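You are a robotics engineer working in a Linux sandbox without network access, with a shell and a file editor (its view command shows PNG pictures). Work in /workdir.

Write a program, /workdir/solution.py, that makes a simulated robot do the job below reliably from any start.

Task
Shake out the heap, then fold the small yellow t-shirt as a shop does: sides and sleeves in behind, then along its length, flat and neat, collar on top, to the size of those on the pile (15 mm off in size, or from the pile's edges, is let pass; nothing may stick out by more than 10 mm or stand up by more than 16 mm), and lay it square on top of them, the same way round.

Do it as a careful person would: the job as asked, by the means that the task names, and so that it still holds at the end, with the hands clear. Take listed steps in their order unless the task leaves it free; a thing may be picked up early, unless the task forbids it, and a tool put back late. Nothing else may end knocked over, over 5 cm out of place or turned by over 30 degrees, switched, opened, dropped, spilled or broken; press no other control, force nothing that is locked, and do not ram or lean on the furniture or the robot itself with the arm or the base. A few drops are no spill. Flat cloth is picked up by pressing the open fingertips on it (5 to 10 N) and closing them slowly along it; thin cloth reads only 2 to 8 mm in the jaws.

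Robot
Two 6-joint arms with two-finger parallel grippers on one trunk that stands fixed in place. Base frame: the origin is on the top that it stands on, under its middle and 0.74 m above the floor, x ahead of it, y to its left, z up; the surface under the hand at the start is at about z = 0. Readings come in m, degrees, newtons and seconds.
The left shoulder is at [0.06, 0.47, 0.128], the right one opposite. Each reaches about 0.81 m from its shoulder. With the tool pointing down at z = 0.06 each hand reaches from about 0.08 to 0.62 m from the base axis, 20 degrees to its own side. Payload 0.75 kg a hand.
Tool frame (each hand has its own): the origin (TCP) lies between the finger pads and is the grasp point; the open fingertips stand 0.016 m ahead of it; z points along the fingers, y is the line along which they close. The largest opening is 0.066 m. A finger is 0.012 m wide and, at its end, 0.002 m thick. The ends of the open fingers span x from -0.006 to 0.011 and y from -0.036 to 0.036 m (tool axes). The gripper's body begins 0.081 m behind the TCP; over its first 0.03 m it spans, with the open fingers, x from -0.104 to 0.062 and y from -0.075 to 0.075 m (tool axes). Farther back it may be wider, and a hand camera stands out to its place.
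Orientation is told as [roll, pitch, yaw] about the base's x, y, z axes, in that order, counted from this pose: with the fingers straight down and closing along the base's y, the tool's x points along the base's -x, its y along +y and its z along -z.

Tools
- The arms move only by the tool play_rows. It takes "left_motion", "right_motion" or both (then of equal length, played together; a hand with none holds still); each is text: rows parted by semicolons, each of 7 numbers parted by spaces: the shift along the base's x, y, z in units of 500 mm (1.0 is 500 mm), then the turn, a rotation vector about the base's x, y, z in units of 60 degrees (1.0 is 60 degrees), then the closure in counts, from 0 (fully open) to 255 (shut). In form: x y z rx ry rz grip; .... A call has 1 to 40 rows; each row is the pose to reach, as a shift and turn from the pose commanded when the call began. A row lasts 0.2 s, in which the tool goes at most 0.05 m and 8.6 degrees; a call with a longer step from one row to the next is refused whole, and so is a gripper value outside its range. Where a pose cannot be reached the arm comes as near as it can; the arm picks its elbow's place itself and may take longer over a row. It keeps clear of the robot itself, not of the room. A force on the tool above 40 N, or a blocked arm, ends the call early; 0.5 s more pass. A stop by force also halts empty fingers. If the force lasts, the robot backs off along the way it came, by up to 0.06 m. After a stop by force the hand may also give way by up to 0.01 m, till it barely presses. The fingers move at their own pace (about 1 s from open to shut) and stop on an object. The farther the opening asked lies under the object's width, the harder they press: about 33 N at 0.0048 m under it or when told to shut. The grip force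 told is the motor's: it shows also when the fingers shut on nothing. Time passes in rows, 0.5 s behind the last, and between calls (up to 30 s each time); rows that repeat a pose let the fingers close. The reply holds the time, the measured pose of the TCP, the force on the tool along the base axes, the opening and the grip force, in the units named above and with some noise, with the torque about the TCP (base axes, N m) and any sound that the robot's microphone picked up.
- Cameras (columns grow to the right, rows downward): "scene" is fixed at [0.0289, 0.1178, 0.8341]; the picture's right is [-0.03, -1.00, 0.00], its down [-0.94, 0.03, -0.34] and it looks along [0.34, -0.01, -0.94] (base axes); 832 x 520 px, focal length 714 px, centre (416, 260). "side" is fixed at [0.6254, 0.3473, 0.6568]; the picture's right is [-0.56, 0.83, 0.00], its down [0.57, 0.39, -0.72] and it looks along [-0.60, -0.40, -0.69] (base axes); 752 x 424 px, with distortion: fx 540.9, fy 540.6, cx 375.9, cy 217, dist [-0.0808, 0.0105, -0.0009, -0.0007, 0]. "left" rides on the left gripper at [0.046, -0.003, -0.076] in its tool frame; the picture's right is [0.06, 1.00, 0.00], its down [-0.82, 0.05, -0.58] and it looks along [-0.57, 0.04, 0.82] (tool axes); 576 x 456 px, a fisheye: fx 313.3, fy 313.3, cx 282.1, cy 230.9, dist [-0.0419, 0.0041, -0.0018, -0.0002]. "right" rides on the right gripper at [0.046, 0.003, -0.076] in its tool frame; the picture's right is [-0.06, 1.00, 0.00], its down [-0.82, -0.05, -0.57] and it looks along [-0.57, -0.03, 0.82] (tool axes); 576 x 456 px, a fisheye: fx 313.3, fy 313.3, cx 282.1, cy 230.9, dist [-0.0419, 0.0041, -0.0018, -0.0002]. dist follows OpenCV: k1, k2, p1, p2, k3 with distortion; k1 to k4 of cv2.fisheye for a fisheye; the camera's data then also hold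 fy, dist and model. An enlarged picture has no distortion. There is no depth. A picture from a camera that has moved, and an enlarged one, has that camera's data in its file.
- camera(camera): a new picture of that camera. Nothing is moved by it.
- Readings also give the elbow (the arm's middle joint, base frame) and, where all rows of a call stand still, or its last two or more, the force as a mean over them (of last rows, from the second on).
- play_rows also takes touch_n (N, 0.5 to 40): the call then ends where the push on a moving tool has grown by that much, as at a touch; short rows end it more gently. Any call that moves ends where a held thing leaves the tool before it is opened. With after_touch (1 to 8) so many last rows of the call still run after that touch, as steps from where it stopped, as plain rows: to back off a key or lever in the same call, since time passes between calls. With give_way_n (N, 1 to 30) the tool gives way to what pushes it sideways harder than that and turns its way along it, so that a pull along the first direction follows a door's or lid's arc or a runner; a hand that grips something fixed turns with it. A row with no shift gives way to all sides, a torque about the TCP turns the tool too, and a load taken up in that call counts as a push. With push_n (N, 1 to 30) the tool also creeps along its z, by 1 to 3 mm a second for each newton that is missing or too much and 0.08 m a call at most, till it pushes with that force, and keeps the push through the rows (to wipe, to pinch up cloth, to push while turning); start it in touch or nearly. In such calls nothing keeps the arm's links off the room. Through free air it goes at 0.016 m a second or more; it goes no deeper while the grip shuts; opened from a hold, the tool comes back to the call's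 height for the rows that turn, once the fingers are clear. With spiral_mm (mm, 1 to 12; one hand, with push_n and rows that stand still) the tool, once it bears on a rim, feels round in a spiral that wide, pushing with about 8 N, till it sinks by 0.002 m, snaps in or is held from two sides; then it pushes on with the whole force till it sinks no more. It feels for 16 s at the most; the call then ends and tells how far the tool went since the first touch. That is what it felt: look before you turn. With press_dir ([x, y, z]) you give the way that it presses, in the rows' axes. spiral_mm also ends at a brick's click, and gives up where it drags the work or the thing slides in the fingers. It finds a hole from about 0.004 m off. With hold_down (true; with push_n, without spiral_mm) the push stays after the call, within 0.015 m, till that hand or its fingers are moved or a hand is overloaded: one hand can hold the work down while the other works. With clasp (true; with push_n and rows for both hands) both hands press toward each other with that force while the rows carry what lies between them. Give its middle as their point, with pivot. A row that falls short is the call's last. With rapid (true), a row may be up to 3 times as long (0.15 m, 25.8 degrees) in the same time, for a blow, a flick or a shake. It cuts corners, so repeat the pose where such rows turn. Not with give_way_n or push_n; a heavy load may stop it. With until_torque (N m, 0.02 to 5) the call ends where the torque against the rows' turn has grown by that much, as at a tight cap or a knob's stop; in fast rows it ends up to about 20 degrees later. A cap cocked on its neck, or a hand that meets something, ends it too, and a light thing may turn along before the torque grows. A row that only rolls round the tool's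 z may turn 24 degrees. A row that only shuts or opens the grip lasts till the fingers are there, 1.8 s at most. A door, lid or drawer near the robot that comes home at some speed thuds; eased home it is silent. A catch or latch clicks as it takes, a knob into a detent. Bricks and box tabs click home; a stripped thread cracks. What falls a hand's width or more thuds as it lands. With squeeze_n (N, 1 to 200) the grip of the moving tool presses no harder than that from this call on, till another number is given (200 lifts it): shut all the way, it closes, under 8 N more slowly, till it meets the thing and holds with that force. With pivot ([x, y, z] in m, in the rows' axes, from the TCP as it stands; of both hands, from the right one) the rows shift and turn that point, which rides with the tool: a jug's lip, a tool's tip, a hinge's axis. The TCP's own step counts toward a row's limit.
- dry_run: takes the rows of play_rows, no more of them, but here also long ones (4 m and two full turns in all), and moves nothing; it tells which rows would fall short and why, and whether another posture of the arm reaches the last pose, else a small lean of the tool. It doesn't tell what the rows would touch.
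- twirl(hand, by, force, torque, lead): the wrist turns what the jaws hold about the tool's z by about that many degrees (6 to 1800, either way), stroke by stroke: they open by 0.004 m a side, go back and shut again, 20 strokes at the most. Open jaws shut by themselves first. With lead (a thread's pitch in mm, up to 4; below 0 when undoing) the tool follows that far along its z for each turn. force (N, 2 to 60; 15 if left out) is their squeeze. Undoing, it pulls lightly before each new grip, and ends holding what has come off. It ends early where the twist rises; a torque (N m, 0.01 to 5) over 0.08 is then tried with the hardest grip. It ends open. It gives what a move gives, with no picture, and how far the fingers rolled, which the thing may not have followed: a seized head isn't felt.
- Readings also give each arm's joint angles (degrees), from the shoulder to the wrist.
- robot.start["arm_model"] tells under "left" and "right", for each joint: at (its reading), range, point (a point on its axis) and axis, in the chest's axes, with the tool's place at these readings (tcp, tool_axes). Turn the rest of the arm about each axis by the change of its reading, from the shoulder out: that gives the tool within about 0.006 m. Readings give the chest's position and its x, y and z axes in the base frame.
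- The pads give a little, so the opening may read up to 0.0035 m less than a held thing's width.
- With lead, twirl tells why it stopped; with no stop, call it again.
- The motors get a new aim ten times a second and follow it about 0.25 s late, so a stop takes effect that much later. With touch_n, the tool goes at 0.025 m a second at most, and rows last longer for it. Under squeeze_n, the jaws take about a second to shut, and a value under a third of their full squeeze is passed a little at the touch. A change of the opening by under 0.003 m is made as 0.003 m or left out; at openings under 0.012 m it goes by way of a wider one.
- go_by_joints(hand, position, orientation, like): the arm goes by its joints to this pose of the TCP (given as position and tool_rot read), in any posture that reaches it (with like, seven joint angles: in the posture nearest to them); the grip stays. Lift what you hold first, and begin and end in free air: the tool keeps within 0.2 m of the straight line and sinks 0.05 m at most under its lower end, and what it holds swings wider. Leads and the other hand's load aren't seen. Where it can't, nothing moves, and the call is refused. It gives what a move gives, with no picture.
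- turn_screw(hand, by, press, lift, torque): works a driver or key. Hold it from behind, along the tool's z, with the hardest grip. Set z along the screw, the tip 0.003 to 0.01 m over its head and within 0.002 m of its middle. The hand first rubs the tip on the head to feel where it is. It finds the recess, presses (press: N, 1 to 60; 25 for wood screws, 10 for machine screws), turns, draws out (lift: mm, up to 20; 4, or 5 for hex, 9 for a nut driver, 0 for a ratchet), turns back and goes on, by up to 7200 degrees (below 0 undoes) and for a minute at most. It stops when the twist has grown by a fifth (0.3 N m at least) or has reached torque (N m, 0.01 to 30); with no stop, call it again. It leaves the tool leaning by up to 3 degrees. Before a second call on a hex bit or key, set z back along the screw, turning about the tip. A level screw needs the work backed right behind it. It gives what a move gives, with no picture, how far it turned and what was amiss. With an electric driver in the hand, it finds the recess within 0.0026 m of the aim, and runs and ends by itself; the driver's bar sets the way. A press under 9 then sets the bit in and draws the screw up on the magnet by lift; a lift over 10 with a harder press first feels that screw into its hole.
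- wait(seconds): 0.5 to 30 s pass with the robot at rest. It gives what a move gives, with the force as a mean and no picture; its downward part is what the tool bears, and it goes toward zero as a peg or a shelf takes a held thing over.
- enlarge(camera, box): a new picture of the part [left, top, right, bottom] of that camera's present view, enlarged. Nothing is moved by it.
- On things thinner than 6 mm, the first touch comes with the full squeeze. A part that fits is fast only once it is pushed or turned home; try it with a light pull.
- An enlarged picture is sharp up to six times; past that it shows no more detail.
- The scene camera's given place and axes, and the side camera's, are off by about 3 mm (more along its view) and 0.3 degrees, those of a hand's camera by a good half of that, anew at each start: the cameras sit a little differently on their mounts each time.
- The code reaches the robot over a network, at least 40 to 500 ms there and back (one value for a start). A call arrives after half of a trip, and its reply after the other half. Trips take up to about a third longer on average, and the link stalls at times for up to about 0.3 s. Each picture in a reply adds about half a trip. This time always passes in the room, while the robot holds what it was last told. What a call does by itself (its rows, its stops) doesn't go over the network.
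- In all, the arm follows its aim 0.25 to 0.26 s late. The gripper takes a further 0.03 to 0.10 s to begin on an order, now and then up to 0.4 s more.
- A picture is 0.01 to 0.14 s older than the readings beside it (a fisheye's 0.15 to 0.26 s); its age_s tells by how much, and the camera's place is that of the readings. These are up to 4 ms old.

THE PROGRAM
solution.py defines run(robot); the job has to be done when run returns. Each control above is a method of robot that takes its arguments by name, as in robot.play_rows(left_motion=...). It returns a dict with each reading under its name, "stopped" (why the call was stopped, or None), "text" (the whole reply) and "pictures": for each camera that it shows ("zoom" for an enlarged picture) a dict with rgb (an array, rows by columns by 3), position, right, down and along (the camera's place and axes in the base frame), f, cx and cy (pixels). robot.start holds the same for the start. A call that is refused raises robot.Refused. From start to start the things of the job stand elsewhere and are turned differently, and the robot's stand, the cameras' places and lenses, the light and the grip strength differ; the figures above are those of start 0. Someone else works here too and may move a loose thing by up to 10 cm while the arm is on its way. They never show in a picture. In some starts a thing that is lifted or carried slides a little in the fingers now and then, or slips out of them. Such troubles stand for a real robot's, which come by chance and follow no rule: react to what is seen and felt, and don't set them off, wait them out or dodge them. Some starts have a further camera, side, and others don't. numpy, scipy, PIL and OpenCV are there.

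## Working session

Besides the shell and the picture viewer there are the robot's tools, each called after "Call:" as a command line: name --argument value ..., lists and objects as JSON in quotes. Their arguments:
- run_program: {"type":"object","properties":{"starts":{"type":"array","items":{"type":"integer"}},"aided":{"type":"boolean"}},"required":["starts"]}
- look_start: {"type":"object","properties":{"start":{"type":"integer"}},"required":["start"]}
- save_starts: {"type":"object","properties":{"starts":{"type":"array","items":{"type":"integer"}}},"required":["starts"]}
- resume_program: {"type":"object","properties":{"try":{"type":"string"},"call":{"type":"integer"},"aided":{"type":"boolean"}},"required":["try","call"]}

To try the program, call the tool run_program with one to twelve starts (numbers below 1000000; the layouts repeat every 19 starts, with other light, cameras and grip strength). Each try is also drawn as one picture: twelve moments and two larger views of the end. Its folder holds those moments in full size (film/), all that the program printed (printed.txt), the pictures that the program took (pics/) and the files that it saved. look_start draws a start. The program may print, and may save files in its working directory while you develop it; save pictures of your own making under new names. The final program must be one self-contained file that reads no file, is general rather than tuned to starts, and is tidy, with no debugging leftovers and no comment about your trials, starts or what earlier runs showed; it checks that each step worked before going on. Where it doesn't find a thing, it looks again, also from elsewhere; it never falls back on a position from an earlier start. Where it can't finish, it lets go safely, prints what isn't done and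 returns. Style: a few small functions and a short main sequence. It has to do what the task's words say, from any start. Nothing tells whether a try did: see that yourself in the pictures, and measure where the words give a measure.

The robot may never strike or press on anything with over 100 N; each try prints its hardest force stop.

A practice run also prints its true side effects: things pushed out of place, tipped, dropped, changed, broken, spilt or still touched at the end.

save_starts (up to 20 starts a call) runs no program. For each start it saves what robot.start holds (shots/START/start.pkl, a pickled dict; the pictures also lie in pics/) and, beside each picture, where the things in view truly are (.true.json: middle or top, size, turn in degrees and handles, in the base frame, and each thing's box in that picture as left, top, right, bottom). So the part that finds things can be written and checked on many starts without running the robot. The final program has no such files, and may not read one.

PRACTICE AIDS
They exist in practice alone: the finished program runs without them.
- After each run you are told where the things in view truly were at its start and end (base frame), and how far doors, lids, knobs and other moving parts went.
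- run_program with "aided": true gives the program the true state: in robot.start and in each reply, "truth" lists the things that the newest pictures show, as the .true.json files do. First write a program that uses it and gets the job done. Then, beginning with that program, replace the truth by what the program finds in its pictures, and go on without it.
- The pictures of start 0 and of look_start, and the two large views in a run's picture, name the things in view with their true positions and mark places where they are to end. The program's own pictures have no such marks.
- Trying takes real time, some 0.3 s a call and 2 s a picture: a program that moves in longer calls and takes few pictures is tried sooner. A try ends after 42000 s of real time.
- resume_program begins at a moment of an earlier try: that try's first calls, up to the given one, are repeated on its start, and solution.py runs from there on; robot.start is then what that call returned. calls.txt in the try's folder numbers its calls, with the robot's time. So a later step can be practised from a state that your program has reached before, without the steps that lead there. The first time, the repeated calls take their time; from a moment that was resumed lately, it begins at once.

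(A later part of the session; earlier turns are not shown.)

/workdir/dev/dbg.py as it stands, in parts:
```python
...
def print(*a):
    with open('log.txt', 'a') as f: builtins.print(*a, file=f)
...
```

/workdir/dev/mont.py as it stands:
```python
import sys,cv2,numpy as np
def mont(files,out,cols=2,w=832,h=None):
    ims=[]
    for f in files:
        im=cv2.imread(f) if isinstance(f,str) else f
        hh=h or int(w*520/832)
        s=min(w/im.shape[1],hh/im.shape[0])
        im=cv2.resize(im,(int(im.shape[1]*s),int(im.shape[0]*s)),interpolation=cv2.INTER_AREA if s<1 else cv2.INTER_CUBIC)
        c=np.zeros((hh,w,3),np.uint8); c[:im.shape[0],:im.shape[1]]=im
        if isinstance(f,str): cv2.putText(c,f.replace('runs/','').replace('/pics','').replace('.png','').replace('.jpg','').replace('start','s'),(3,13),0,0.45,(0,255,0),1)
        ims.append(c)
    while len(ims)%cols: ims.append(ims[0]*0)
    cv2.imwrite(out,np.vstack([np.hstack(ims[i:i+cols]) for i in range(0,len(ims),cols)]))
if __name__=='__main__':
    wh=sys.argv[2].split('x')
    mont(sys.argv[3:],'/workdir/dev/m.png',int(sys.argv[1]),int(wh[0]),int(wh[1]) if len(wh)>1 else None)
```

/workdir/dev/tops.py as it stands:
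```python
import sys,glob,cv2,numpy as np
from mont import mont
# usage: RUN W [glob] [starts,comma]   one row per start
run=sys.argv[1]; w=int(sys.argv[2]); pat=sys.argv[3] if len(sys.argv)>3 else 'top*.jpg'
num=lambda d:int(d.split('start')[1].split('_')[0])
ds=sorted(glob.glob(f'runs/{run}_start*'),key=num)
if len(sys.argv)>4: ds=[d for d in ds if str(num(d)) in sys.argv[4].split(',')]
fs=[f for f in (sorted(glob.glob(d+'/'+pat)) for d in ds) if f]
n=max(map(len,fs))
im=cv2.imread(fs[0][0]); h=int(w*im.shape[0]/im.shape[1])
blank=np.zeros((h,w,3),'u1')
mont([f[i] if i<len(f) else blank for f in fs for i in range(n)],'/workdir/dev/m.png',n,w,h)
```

```bash
cd /workdir; cat > dev/q22.py <<'EOF'
import sys,glob,re,json,numpy as np
num=lambda d:int(d.split('start')[1].split('_')[0])
def arrs(l): return [np.array(json.loads(x)) for x in re.findall(r'\[[-\d.,\[\]e]+\]',l)]
r=lambda v:str(np.round(np.array(v,float)*1000).astype(int).tolist()).replace(', ',',')
for d in sorted(glob.glob(f'runs/{sys.argv[1]}_start*'),key=num):
    if len(sys.argv)>2 and str(num(d)) not in sys.argv[2].split(','): continue
    L=open(d+'/log.txt').read().split('\n'); t=0; seq=''; top=''
    print('==',num(d),[l for l in L if 'VARIANT' in l][0].split()[-1])
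    def out(*a):
        global seq
        print(f'  {t:.0f}s {top}',seq,*a); seq=''
    for i,l in enumerate(L):
        if l.startswith('#'): t=float(l.split()[1].split('s')[0])
        if l.startswith('   top'): top=l.split()[0][3:]
        if l.startswith('   fit'):
            nxt=next((x for x in L[i+1:] if x.startswith('#') and 'look' not in x),'')
            seq+='H' if 'lift_hem' in nxt else 'T' if 'trail' in nxt else 'C' if 'spread' in nxt else ''
        if l.startswith('   FACE'): w=l.split(); out('FACE',w[1],*w[4:])
        if l.startswith('   edge'): edge=l.split()[-1]
        if l.startswith('   strip '):
            p=arrs(L[i+1]); out('strip',edge,r(arrs(l)[1]),r(l.split()[-3:]),'w',r(p[0][:,0]-p[0][:,1]),*(['neck',r(p[1][1]),'own',r(p[2][:,1])] if len(p)>1 else []))
        if l.startswith(('   packet','   final')):
            a=arrs(l);p=arrs(L[i+1]); tp=[x for x in L[:i] if x.startswith('   truepile')]
            out(l.split()[0],r(a[1]),'lo',r(a[2]),'hi',r(a[3]),'w',r(p[0][:,0]-p[0][:,1]),*(['neck',r(p[1]),'hem',r(p[2][:2]),'top',tp[-1].split()[-1]] if tp else []))
        if l.startswith('   check'): print('      ',l.strip(),'FAILED' if 'FAILED' in L[i+1] else 'ok')
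        if l and l[0] not in '# ' and not l.startswith(('Folded to','The shirt lies')) or 'CAPPED' in l: out(l[:90])
EOF
python3 dev/q22.py 020
```

```text
== 1920 [0]
  133s 05  FACE False False scene None side 0.170 left 0.346
  448s 18  FACE True True scene None side 9.991 left 8.227
  500s 20  strip 0.007 [399,156] [140,143,150] w [155,145,142,141,140] neck 13 own [15,0,56,-14]
  594s 25  packet [200,212] lo [-94,-114] hi [113,99] w [210,173,152] neck [95,21] hem [[100,69],[103,-91]] top 0.078
       check 0.032 0.024 0.017 6.554 FAILED
  626s 28  final [211,126] lo [-90,-115] hi [112,40] w [128,113,121] neck [95,19] hem [[101,66],[102,-95]] top 0.078
== 3807 [1]
  189s 07  FACE False False scene 0.707 side None left 0.672
  306s 11  FACE True True scene 12.05 side None left 10.40
  359s 13  strip 0.002 [397,160] [144,152,158] w [144,148,154,154,158] neck 14 own [32,-20,-42,-40]
  444s 17  packet [202,191] lo [-100,-95] hi [103,96] w [190,179,160] neck [84,-3] hem [[95,73],[86,-46]] top 0.075
       check 0.011 0.006 0.007 -0.311 ok
  489s 21  final [201,194] lo [-92,-94] hi [109,100] w [192,177,164] neck [91,-7] hem [[101,71],[93,-50]] top 0.074
== 3829 [1]
  117s 04  FACE True True scene 10.40 side None left 5.001
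  173s 06  strip 0.009 [403,142] [131,137,140] w [129,133,138,139,139] neck -2 own [10,-44,42,-34]
  257s 10  packet [200,184] lo [-102,-94] hi [103,90] w [183,168,146] neck [84,0] hem [[104,78],[87,-10]] top 0.072
       check 0.004 0.004 0.006 -3.595 ok
  263s 10  Beginning again: forced.
  428s 18  FACE True True scene 11.57 side None left 2.350
  484s 20  strip 0.004 [395,147] [143,145,146] w [145,144,145,146,144] neck 12 own [3,-15,61,-26]
  571s 24  packet [205,181] lo [-101,-87] hi [105,94] w [177,168,149] neck [89,13] hem [[90,45],[75,-11]] top 0.073
       check 0.006 0.005 0.009 -0.093 FAILED
  622s 28  final [205,175] lo [-95,-88] hi [111,86] w [173,161,143] neck [95,10] hem [[95,42],[80,-16]] top 0.072
== 3843 [0]
  174s 06  FACE False False scene 0.545 side 0.275 left 0.259
  427s 16  FACE False False scene 0.441 side 0.252 left 0.388
  509s 18     CAPPED
== 3863 [0]
  114s 04  FACE False False scene 0.446 side 0.595 left 7.153
  223s 08  FACE True True scene 11.86 side 11.06 left 7.570
  277s 10  strip 0.007 [390,153] [142,146,151] w [151,142,145,148,149] neck 12 own [11,-29,11,-20]
  365s 14  packet [208,216] lo [-103,-105] hi [105,111] w [214,186,158] neck [102,-2] hem [[86,72],[66,-29]] top 0.072
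       check 0.036 0.021 0.013 0.294 FAILED
  406s 17  final [206,215] lo [-112,-106] hi [96,109] w [210,191,159] neck [92,-5] hem [[82,70],[60,-32]] top 0.073
== 3887 [0]
  91s 03  FACE True True scene 8.552 side None left 6.568
  144s 05  strip 0.006 [393,163] [144,153,162] w [161,155,155,150,144] neck -1 own [74,-11,34,-41]
  237s 09  packet [200,206] lo [-96,-106] hi [108,99] w [203,188,165] neck [89,-16] hem [[85,71],[91,-28]] top 0.073
       check 0.026 0.016 0.011 5.06 FAILED
  244s 09  Beginning again: the folded shirt does not match the pile.
  488s 20  FACE True True scene 8.969 side None left 9.859
  545s 22  strip 0.003 [387,166] [147,154,162] w [166,157,155,153,145] neck -6 own [39,6,16,-31]
  637s 26  packet [200,195] lo [-98,-103] hi [106,90] w [192,178,165] neck [90,-11] hem [[83,34],[92,-28]] top 0.07
       check 0.015 0.013 0.008 3.338 FAILED
  663s 28  final [197,208] lo [-95,-104] hi [104,103] w [194,189,169] neck [92,-10] hem [[84,35],[92,-27]] top 0.07
== 3909 [0]
  117s 04  FACE True True scene 10.17 side 10.38 left 8.920
  172s 06  strip 0.005 [401,142] [133,137,142] w [137,137,137,139,138] neck 0 own [6,3,48,-21]
  255s 10  packet [204,190] lo [-94,-92] hi [112,98] w [188,167,146] neck [95,-2] hem [[95,68],[93,-52]] top 0.074
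       check 0.01 0.013 0.006 2.235 ok
  281s 12  final [198,182] lo [-84,-89] hi [116,93] w [178,165,134] neck [100,-8] hem [[103,63],[98,-57]] top 0.074
== 3929 [0]
  130s 04  FACE True True scene 12.06 side None left 9.588
  191s 06  strip 0.005 [411,150] [135,143,148] w [145,141,144,146,148] neck 16 own [33,-6,51,-34]
  288s 10  packet [211,190] lo [-108,-87] hi [109,101] w [188,176,152] neck [99,22] hem [[71,64],[72,-15]] top 0.073
       check 0.012 0.011 0.009 5.2 FAILED
  298s 10  Beginning again: the folded shirt does not match the pile.
  485s 19  FACE False False scene 0.600 side None left 0.282
  539s 20     CAPPED
== 3950 [0]
  105s 04  FACE True True scene 9.318 side None left 6.142
  157s 06  strip 0.004 [395,146] [132,138,144] w [139,144,137,139,141] neck 3 own [13,-1,50,-31]
  235s 10  packet [205,177] lo [-99,-96] hi [107,82] w [175,167,138] neck [94,-8] hem [[83,35],[81,-35]] top 0.07
       check 0.006 0.008 0.006 -1.721 ok
  268s 13  final [205,172] lo [-99,-102] hi [105,73] w [171,164,138] neck [98,-14] hem [[86,29],[86,-41]] top 0.07
== 3952 [0]
  114s 04  FACE True True scene None side 12.54 left 13.23
  165s 06  strip 0.016 [394,154] [140,145,149] w [146,143,146,148,152] neck 17 own [29,-7,21,3]
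  249s 10  packet [212,189] lo [-107,-79] hi [112,107] w [184,164,151] neck [95,25] hem [[70,79],[71,-12]] top 0.073
       check 0.013 0.017 0.01 5.477 FAILED
  255s 10  Beginning again: the folded shirt does not match the pile.
  402s 18  FACE True True scene None side 9.274 left 10.82
  456s 20  strip 0.012 [395,147] [135,141,143] w [148,136,143,142,144] neck 9 own [17,-10,8,-10]
  536s 24  packet [210,186] lo [-103,-99] hi [107,87] w [182,168,147] neck [97,4] hem [[83,47],[68,-33]] top 0.075
       check 0.011 0.009 0.007 0.043 ok
  560s 26  final [206,182] lo [-100,-102] hi [107,81] w [179,160,148] neck [98,1] hem [[82,43],[68,-37]] top 0.075
== 3987 [0]
  109s 04  FACE True True scene 9.871 side None left 7.065
  164s 06  strip 0.004 [399,154] [144,148,153] w [146,147,147,152,146] neck 9 own [17,-12,52,-34]
  255s 10  packet [196,217] lo [-90,-122] hi [110,95] w [217,192,157] neck [86,-18] hem [[89,74],[103,-87]] top 0.078
       check 0.037 0.032 0.009 -6.548 FAILED
  262s 10  Beginning again: the folded shirt does not match the pile.
  498s 20     CAPPED
== 77009 [0]
  500s 19     CAPPED
```

```bash
cd /workdir; cat > dev/q23.py <<'EOF'
"""packet zooms (scene), the ones at checks"""
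import sys,glob,cv2,numpy as np
from mont import mont
num=lambda d:int(d.split('start')[1].split('_')[0])
cam=sys.argv[2] if len(sys.argv)>2 else 'scene'
fs=[]
for d in sorted(glob.glob(f'runs/{sys.argv[1]}_start*'),key=num):
    f=sorted(glob.glob(d+f'/pack_{cam}*.jpg')); fs+=f[:-1] if '   final' in open(d+'/log.txt').read() else f
ims=[]
for f in fs:
    im=cv2.imread(f); w=im.shape[1]; im=im[:,w//2-300:w//2+300].copy(); cv2.putText(im,f.split('start')[1][:-4].replace('/pack_'+cam,' '),(5,30),0,1,(0,255,0),2); ims.append(im)
mont(ims,'dev/m.png',5,400,347)
EOF
python3 dev/q23.py 020
```

```text
(no output)
```

View /workdir/dev/m.png

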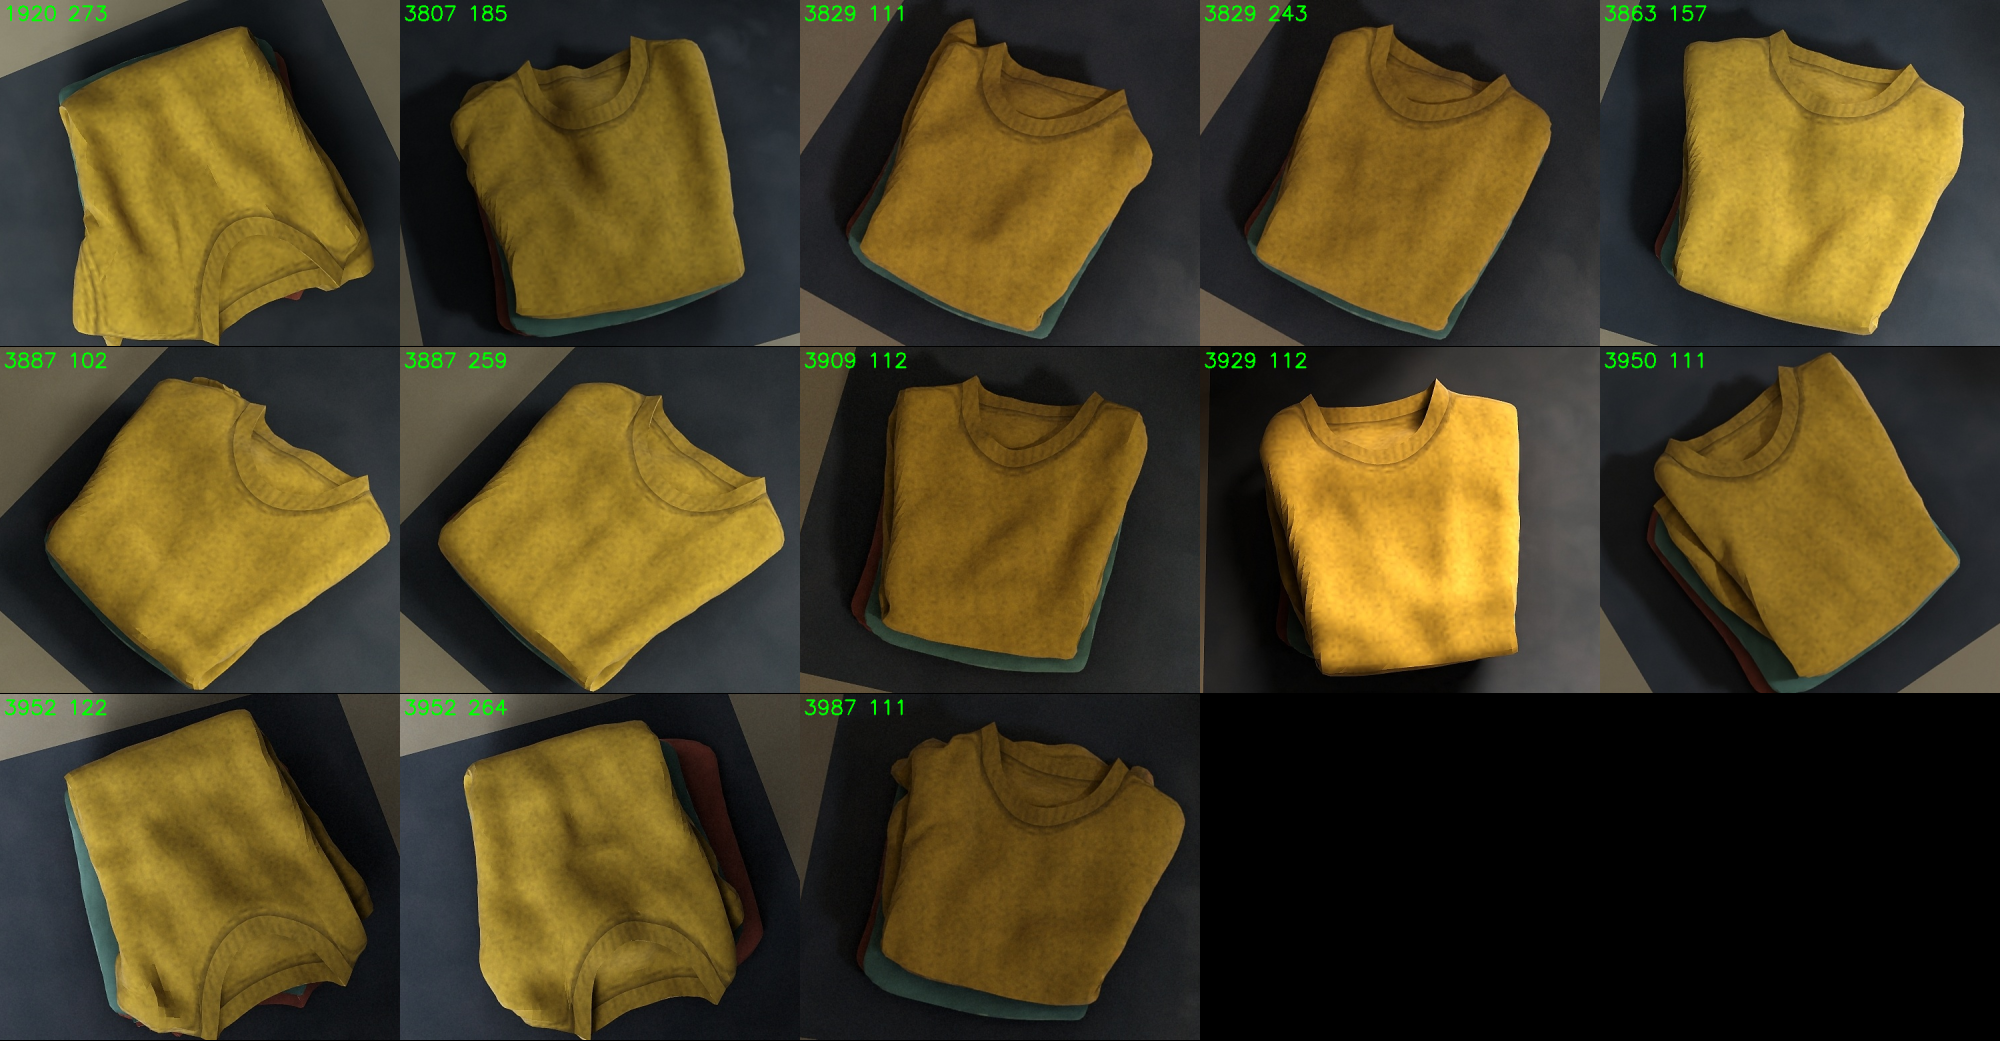

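```bash
cd /workdir; python3 dev/mont.py 4 500x300 runs/020_start*/snap*.jpg
```

```text
(no output)
```

View /workdir/dev/m.png

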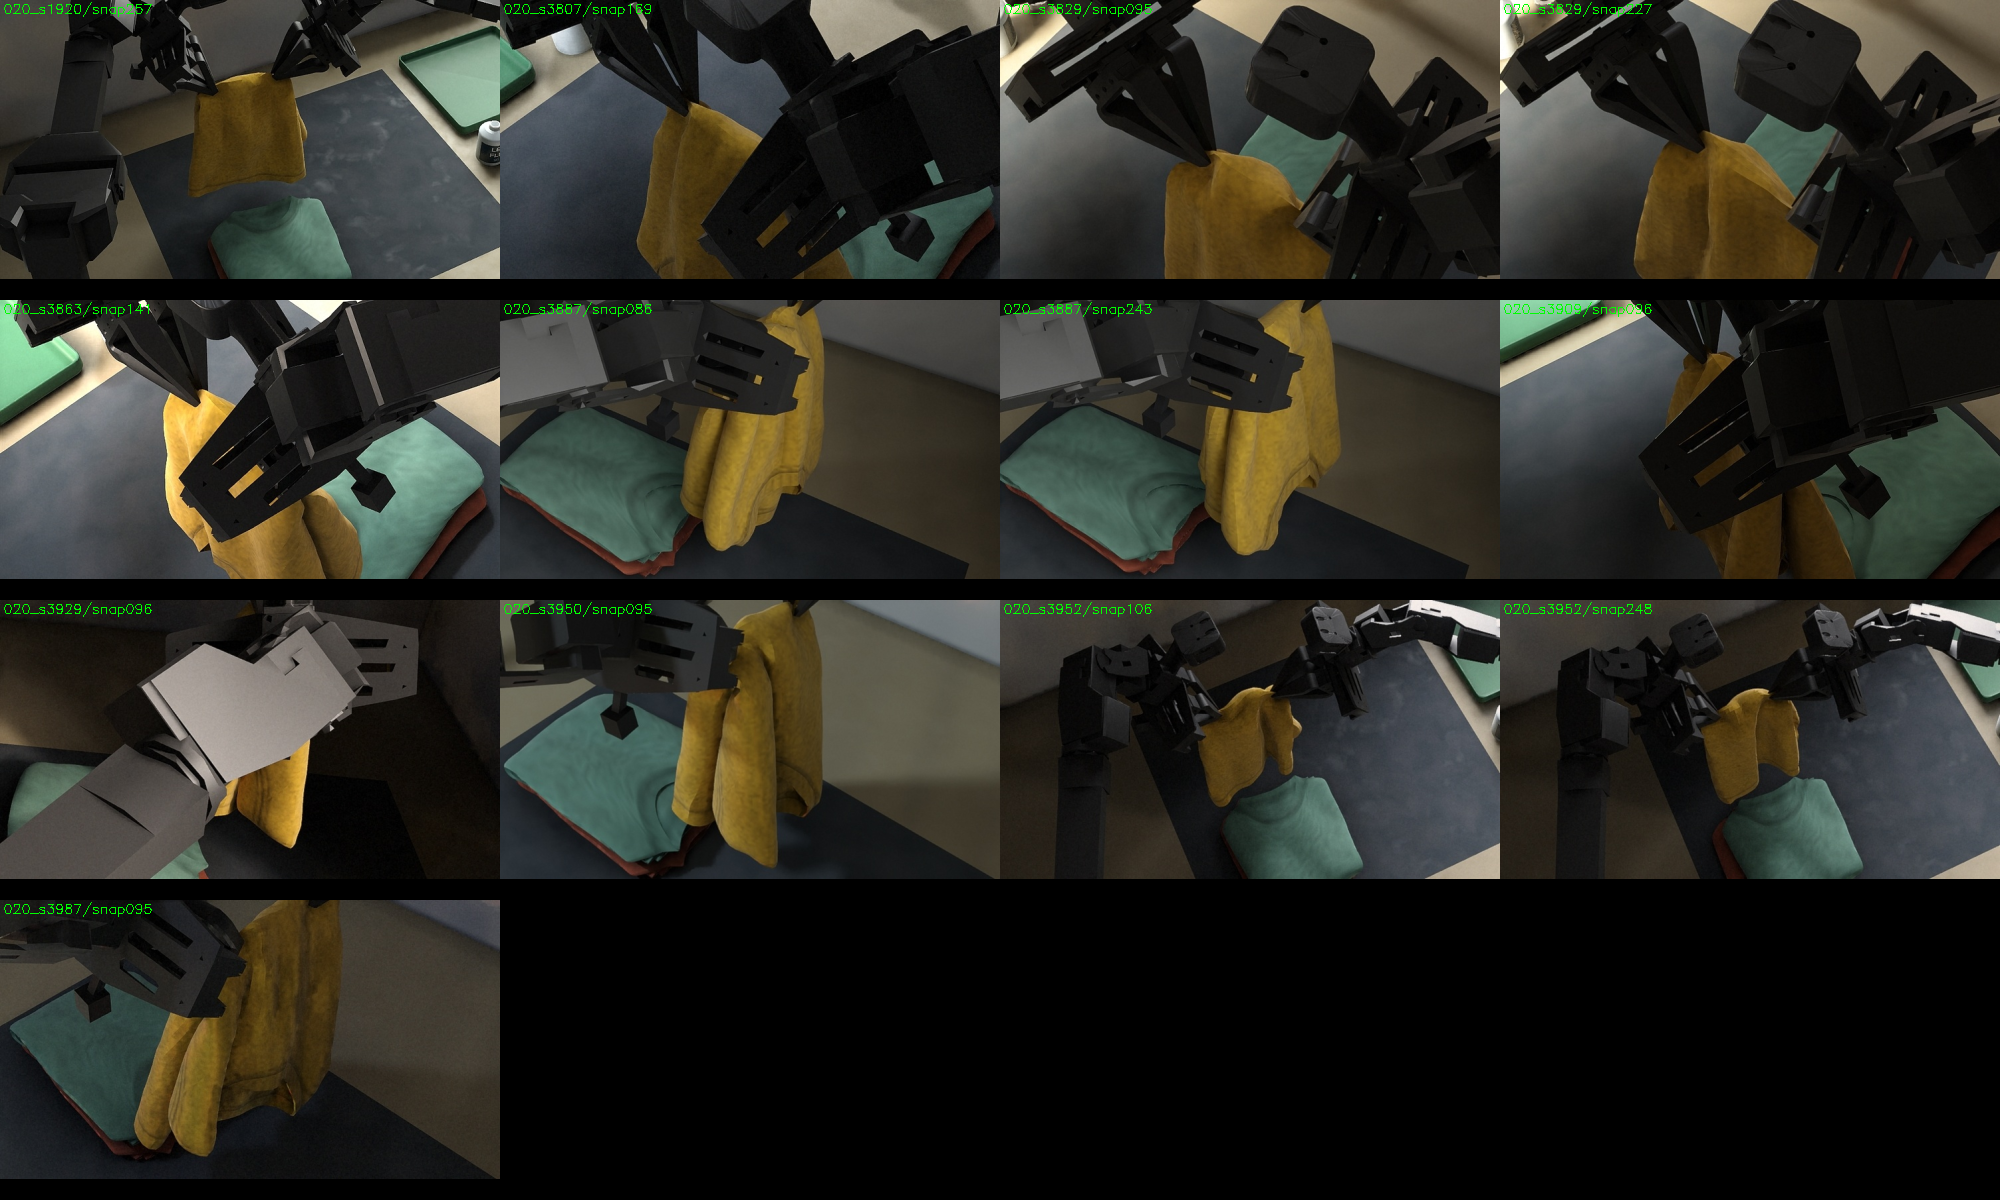

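```bash
cd /workdir; grep -n -i -E "grip|STARTS|PAT|PEEL" dev/v4.py | cut -c1-200 | head -20; sed -i "s/if x.startswith('#') and 'look' not in x/if x.startswith('#') and 'pinch' in x/" dev/q22.py; grep -m5 pinch runs/020_start3843/log.txt | cut -c1-100;  python3 dev/tops.py 020 180 'top0*' 77009,3843,1920,3807,3863; cp dev/m.png dev/m1.png;  python3 dev/tops.py 020 180 'top1*' 77009,3843,1920,3987,3887,3929; python3 -c "
import cv2,numpy as np
a=cv2.imread('/workdir/dev/m1.png');b=cv2.imread('/workdir/dev/m.png');h=174
cv2.imwrite('/workdir/dev/m.png',np.vstack([a[:h],b[:h],a[h:2*h],b[h:2*h],a[2*h:3*h],b[2*h:3*h],b[3*h:]]))"
```

```text
2:STARTS = [1900, 1983, 2003, 2043, 2064, 2106, 2127, 1941, 1961, 460, 521, 582]
3:V = STARTS.index(START) if START in STARTS else 0
6:PAT, PEEL, GRIP = V % 2, V // 2 % 2, V // 4
50:def pat(arms, hold, frame, aheads, z, gap):
62:    u = [0.046, 0.037, 0.062][GRIP]
63:    def hold(half, left=42 if GRIP == 1 else 18, right=42):
68:    hang, taut = hold(0.022 if GRIP == 1 else u + 0.002), hold(u + 0.004, 26 if GRIP == 1 else 18)
70:    carry(arms, hang, [(crease, 0.06, (0.04, 0)), (crease, 0.18, (0.155, 0)), (crease, 0.27, (0.15, 0))] if PEEL else [(crease, 0.06), (crease, 0.285)], 0.03)
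85:    note('VARIANT pat peel grip hemyaw', [PAT, PEEL, GRIP, HEMYAW])
88:    if PAT:
89:        pat(arms, pair(size[1] / 2 - 0.018, 22), strip, (0.12, 0.035, -0.05, -0.135), 0.002, 0.043)
#6 10.2s/14 pinch/call | l [416,3,3] e[-2,1,0] F[-8,10,7] w40.2
#7 12.4s/50 trail/pinch/call | l [416,3,3] e[-1,0,-2] F[-4,6,11] w2.7
#12 32.0s/278 pinch/call | r [263,110,3] e[-3,-3,4] F[-5,-13,14] w41.7
#13 38.1s/401 spread/pinch/call | r [263,110,3] e[0,-3,3] F[-3,-12,10] w2.3
#23 62.1s/674 pinch/call | l [274,-23,3] e[0,2,-2] F[1,-1,4] w40.6
```

View /workdir/dev/m.png

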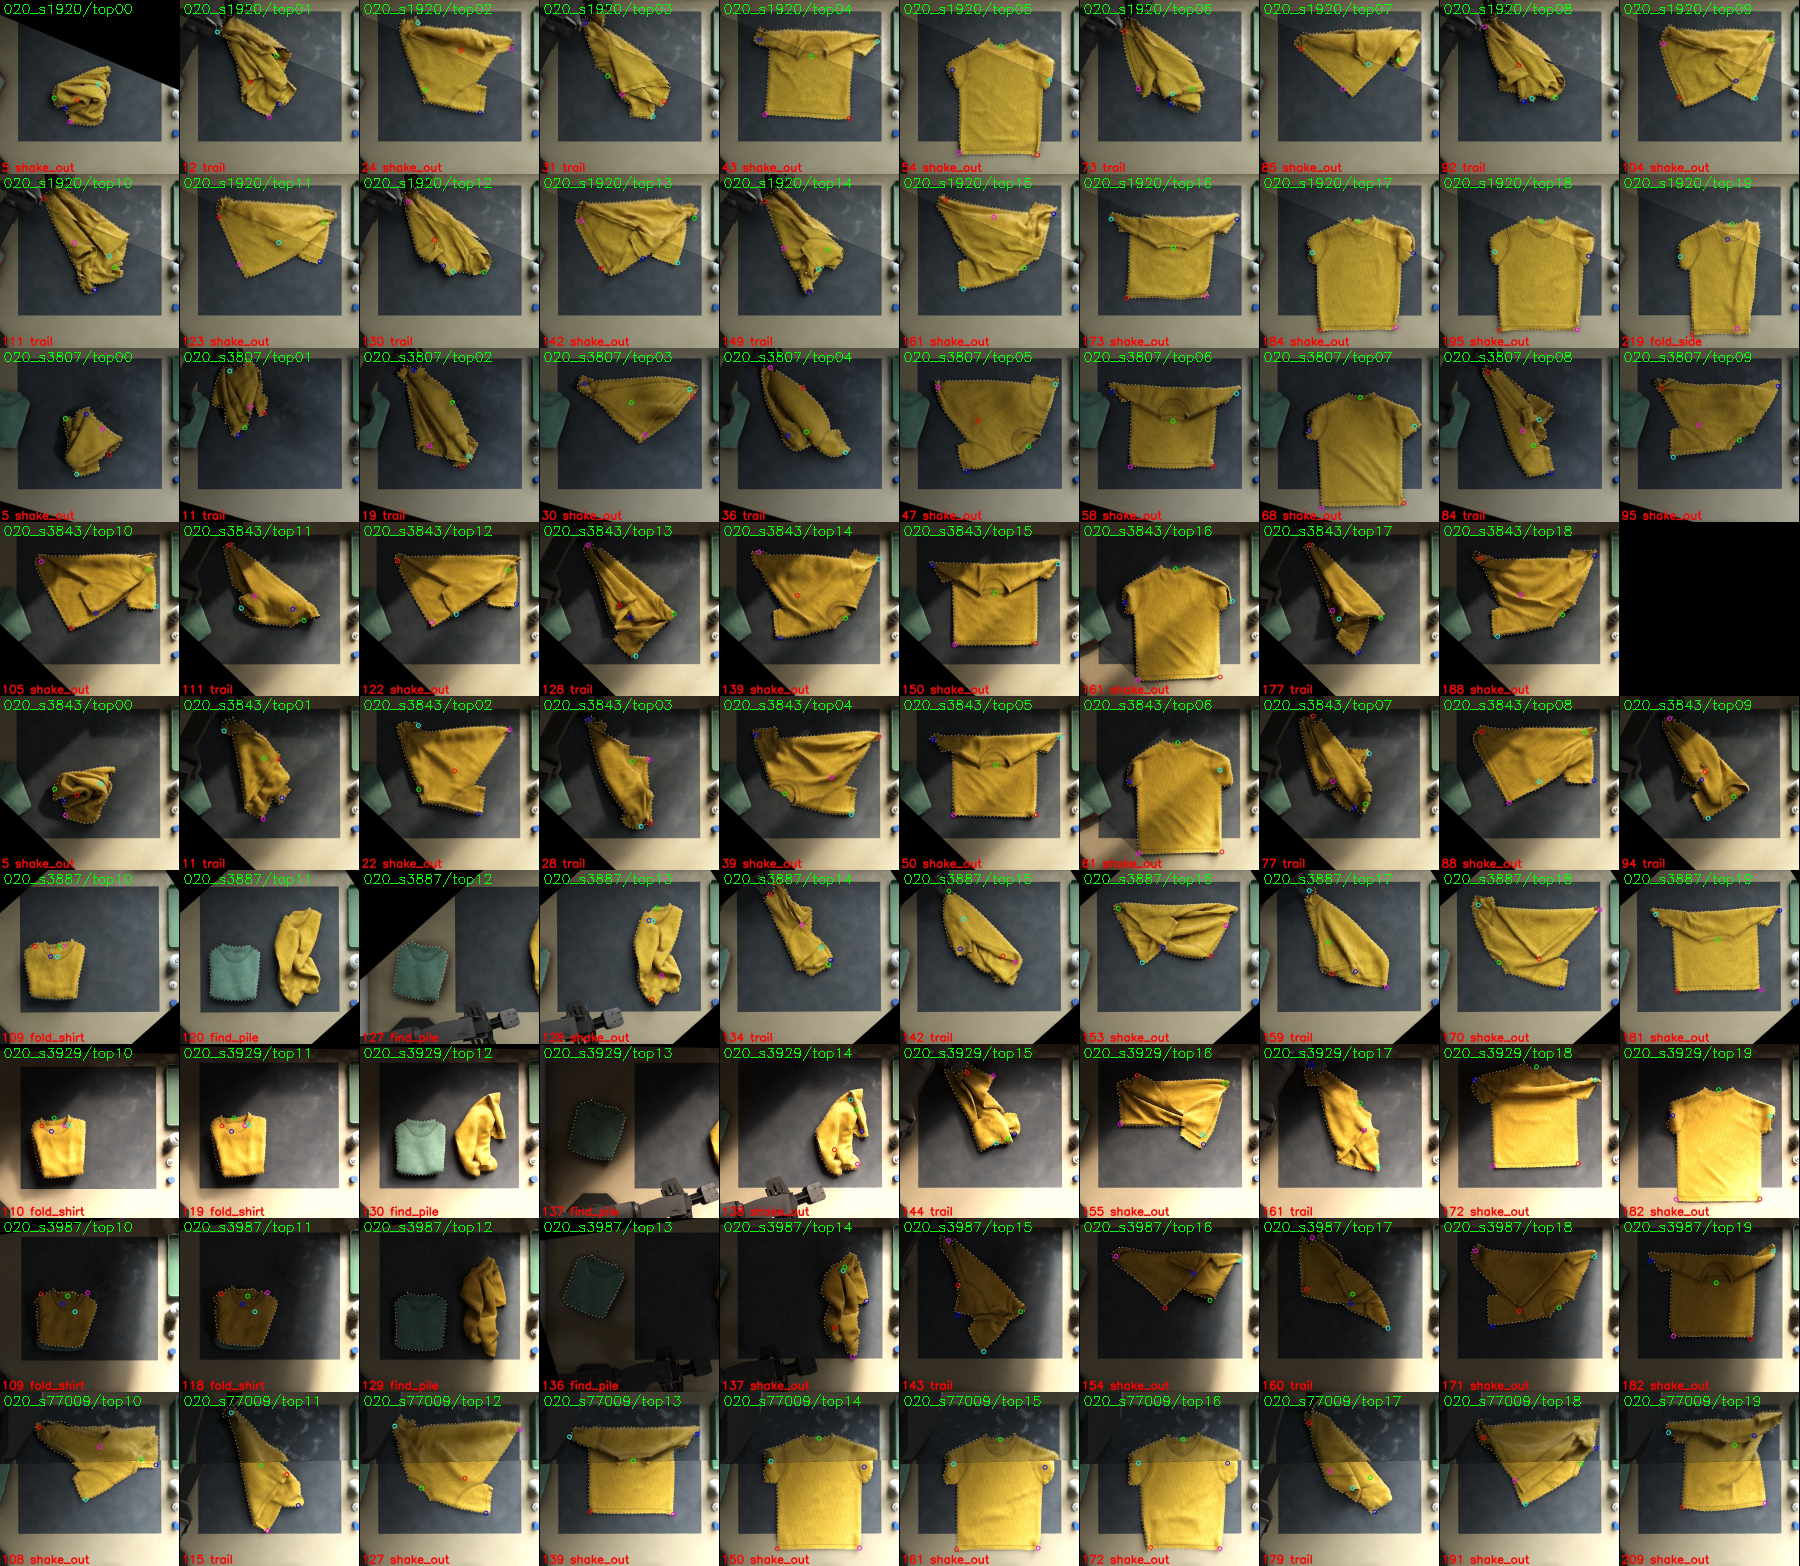

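```bash
cd /workdir; grep -E "fit " runs/020_start77009/log.txt | cut -c1-150; python3 dev/mont.py 3 620x600 runs/020_start77009/top1[45].jpg runs/020_start1920/top18.jpg; ls runs/020_start77009/pics | head -8
```

```text
   fit [0.264,0.106,168.016] [0.882,0.222,0.0,0.0,0.0] [0.66,0.114,-4.626] [0.286,0.542] 0.031
   fit [0.468,0.227,115.849] [0.971,0.5,0.0,0.167,0.25] [0.702,0.208,65.615] [0.286,0.458] 0.061
   fit [0.325,0.172,141.502] [1.0,1.0,0.833,0.194,0.167] [0.664,0.017,-8.56] [0.393,0.75] 0.087
   fit [0.634,0.062,-1.9] [0.0,0.0,0.4,1.0,1.0] [0.635,0.057,-2.655] [1.0,1.0] 0.095
   fit [0.524,0.047,0.192] [1.0,0.556,0.233,1.0,0.125] [0.513,0.044,-0.401] [1.0,1.0] 0.12
   fit [0.522,0.043,0.052] [1.0,0.889,0.233,1.0,0.125] [0.51,0.045,0.209] [1.0,1.0] 0.119
   fit [0.526,0.052,1.23] [1.0,0.944,0.3,0.972,0.125] [0.511,0.053,1.347] [1.0,1.0] 0.12
   fit [0.556,-0.145,-67.268] [0.588,0.389,0.0,0.417,0.208] [0.7,0.149,27.686] [0.393,0.958] 0.069
   fit [0.327,0.186,138.435] [1.0,1.0,0.9,0.278,0.208] [0.656,0.005,-13.045] [0.357,0.708] 0.095
   fit [0.635,0.074,0.082] [0.0,0.0,0.5,1.0,1.0] [0.635,0.071,-0.559] [1.0,1.0] 0.097
   fit [0.526,0.049,0.389] [1.0,0.444,0.333,1.0,0.083] [0.514,0.047,-0.122] [1.0,1.0] 0.122
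   fit [0.522,0.046,-0.374] [1.0,0.667,0.367,1.0,0.5] [0.512,0.048,-0.137] [1.0,1.0] 0.121
   fit [0.524,0.037,0.831] [0.882,0.5,0.367,0.889,0.5] [0.514,0.025,-2.177] [0.821,0.917] 0.119
   fit [0.351,-0.048,-143.537] [0.941,0.722,0.267,0.444,0.0] [0.684,0.165,31.087] [0.536,0.75] 0.078
   fit [0.643,0.077,7.673] [0.0,0.333,0.167,0.639,0.792] [0.648,0.064,5.376] [0.786,0.833] 0.092
000_left.json
000_left.png
000_right.json
000_right.png
000_scene.json
000_scene.png
000_side.json
000_side.png
```

View /workdir/dev/m.png

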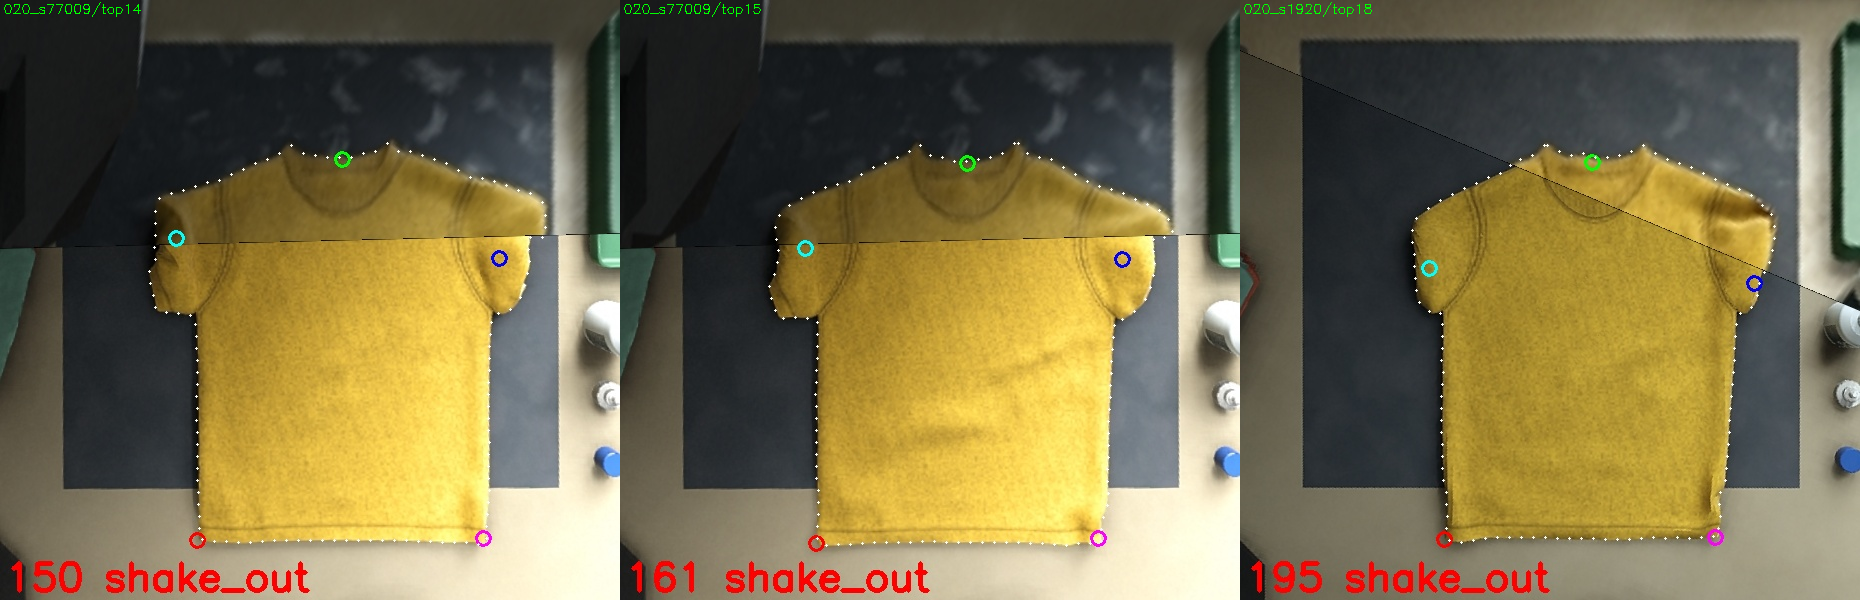

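```bash
cd /workdir; cat > dev/q24.py <<'EOF'
import sys,glob,re,json,numpy as np
num=lambda d:int(d.split('start')[1].split('_')[0])
def arrs(l): return [np.array(json.loads(x)) for x in re.findall(r'\[[-\d.,\[\]e]+\]',l)]
r=lambda v:str(np.round(np.array(v,float)*1000).astype(int).tolist()).replace(', ',',')
for run in sys.argv[1:]:
  for d in sorted(glob.glob(f'runs/{run}_start*'),key=num):
    L=open(d+'/log.txt').read().split('\n'); V=[l for l in L if 'VARIANT' in l][0].split()[-1]
    for i,l in enumerate(L):
        if l.startswith('   strip1'): p=arrs(L[i+1]); w=p[0][:,0]-p[0][:,1]; own=p[2]; neck=p[1]; g=[]; k=0
        if 'fold_onto' in l and l.count('|')==2: g.append('/'.join(re.findall(r' w([\d.]+)',l)))
        if l.startswith('   packet'):
            k+=1
            if k!=(2 if run=='018' else 1): continue
            p=arrs(L[i+1]); W=p[0][:,0]-p[0][:,1]
            print(run,num(d),V,'strip',r(w[[0,2]]),'n',r(neck[1]),'own',r(own[:,1]),'grip',g[0],g[2],'flare',r(W[0]-w[1:3].mean()),'LR',r(p[0][0]),'n',r(p[1][1]),'own',r(p[2][:,1]))
EOF
python3 dev/q24.py 018 020; grep -A14 strip1 runs/020_start3987/log.txt | cut -c1-170
```

```text
018 1900 [0,0,0] strip [163,158] n -19 own [-4,24,-18,48] grip 41.9/42.6 4.6/5.0 flare 50 LR [105,-103] n -35 own [-46,94,6,16]
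018 1941 [1,1,1] strip [163,157] n 2 own [15,-11,43,-38] grip 42.0/40.9 7.0/5.3 flare 29 LR [97,-89] n 4 own [50,-30,30,-30]
018 1961 [0,0,0] strip [159,154] n -9 own [37,-28,38,-46] grip 41.8/40.5 7.0/5.3 flare 29 LR [94,-88] n -11 own [58,-23,35,-31]
018 1983 [1,0,1] strip [150,152] n -9 own [20,-22,40,-30] grip 42.2/40.3 6.1/7.0 flare 21 LR [84,-86] n -22 own [21,-21,27,-27]
018 2003 [0,1,1] strip [162,162] n 15 own [25,-20,22,31] grip 42.2/40.5 3.7/6.5 flare 52 LR [118,-93] n -7 own [112,-27,-8,40]
018 2043 [1,1,0] strip [152,148] n 14 own [-9,-18,47,-32] grip 41.8/40.0 4.7/6.8 flare 40 LR [95,-91] n 21 own [39,-45,25,-35]
018 2064 [0,0,1] strip [153,156] n -26 own [25,-6,64,-20] grip 41.8/40.3 4.5/4.5 flare 42 LR [97,-98] n -21 own [59,-50,28,-15]
018 2084 [1,1,0] strip [147,150] n 5 own [-11,1,-34,32] grip 41.9/41.0 4.3/4.5 flare 15 LR [96,-66] n 26 own [-7,64,-35,63]
018 2106 [1,0,0] strip [138,140] n 3 own [14,-11,-28,-31] grip 42.1/41.4 6.5/5.8 flare 33 LR [93,-79] n 3 own [67,-51,5,-32]
018 2127 [0,1,0] strip [155,151] n -4 own [25,-10,-35,-29] grip 41.8/41.4 4.4/5.9 flare 28 LR [90,-88] n -2 own [43,-38,-15,-4]
   strip1 [0.309,-0.001,2.45] [0.396,0.159]
   profile [[0.075,-0.077],[0.071,-0.078],[0.075,-0.078],[0.078,-0.078]] neck [0.173,0.011] own [[-0.202,0.015],[-0.185,-0.012],[0.105,0.051],[0.08,-0.033]]
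#90 207.0s/1495 pinch/call | l [310,37,3] e[0,-2,7] F[1,1,12] w41.8 | r [313,-43,3] e[1,1,0] F[-2,-2,7] w39.9
#91 213.2s/1589 fold_onto/pinch/call | l [310,37,3] e[-3,-4,6] F[-3,2,12] w4.6 | r [313,-43,3] e[4,3,-1] F[-2,-4,12] w4.2
#92 215.9s/1627 call | l [310,31,285] e[-2,-2,-19] F[0,0,-4] w4.2 | r [313,-37,285] e[2,6,-24] F[1,0,-3] w4.2
#93 218.9s/1663 call | l [434,204,266] e[2,0,-13] F[10,-3,3] w4.2 | r [430,137,266] e[2,1,-17] F[-7,-9,-3] w4.0
#96 221.5s/1698 call | l [378,208,211] e[0,2,-10] F[8,-3,1] w4.2 | r [374,138,215] e[2,4,-18] F[4,4,2] w4.2
#97 223.3s/1740 call | l [312,219,151] e[-3,0,-6] F[5,-4,0] w4.2 | r [305,131,159] e[1,4,-30] F[6,12,-1] w4.0
#98 225.2s/1776 call | l [250,224,69] e[-3,1,-1] F[5,-7,-1] w4.2 | r [241,134,93] e[-2,4,-13] F[0,4,1] w4.0
#99 226.8s/1800 fold_onto/let_go/call | l [250,224,69] e[-4,3,-2] F[3,-4,0] w24.1 | r [241,134,93] e[0,2,-14] F[1,3,2] w23.9
#100 228.4s/1818 call | l [227,223,113] e[-5,6,-10] F[0,-1,-5] w24.1 | r [218,138,125] e[2,-1,-34] F[0,1,-5] w23.9
#101 230.5s/1819 call | l [238,302,181] e[-3,2,-6] F[-4,3,-3] w24.1 | r [224,63,181] e[0,3,-23] F[-2,-5,-4] w23.9
#102 234.1s/1821 park/call | l [280,470,200] e[-4,0,-6] F[-5,0,-4] w24.1 | r [200,-300,200] e[3,6,-6] F[3,4,1] w23.9
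#103 235.1s/1822 fold_onto/park/jump/call | l [280,470,200] e[-3,1,-5] F[-4,1,-4] w24.1
#104 236.1s/1822 fold_onto/park/jump/call | r [200,-300,200] e[0,2,-3] F[3,4,1] w23.9Traceback (most recent call last):
  File "/workdir/dev/q24.py", line 15, in <module>
    print(run,num(d),V,'strip',r(w[[0,2]]),'n',r(neck[1]),'own',r(own[:,1]),'grip',g[0],g[2],'flare',r(W[0]-w[1:3].mean()),'LR',r(p[0][0]),'n',r(p[1][1]),'own',r(p[2][:,1]))
                                                                                        ~^^^
IndexError: list index out of range
```

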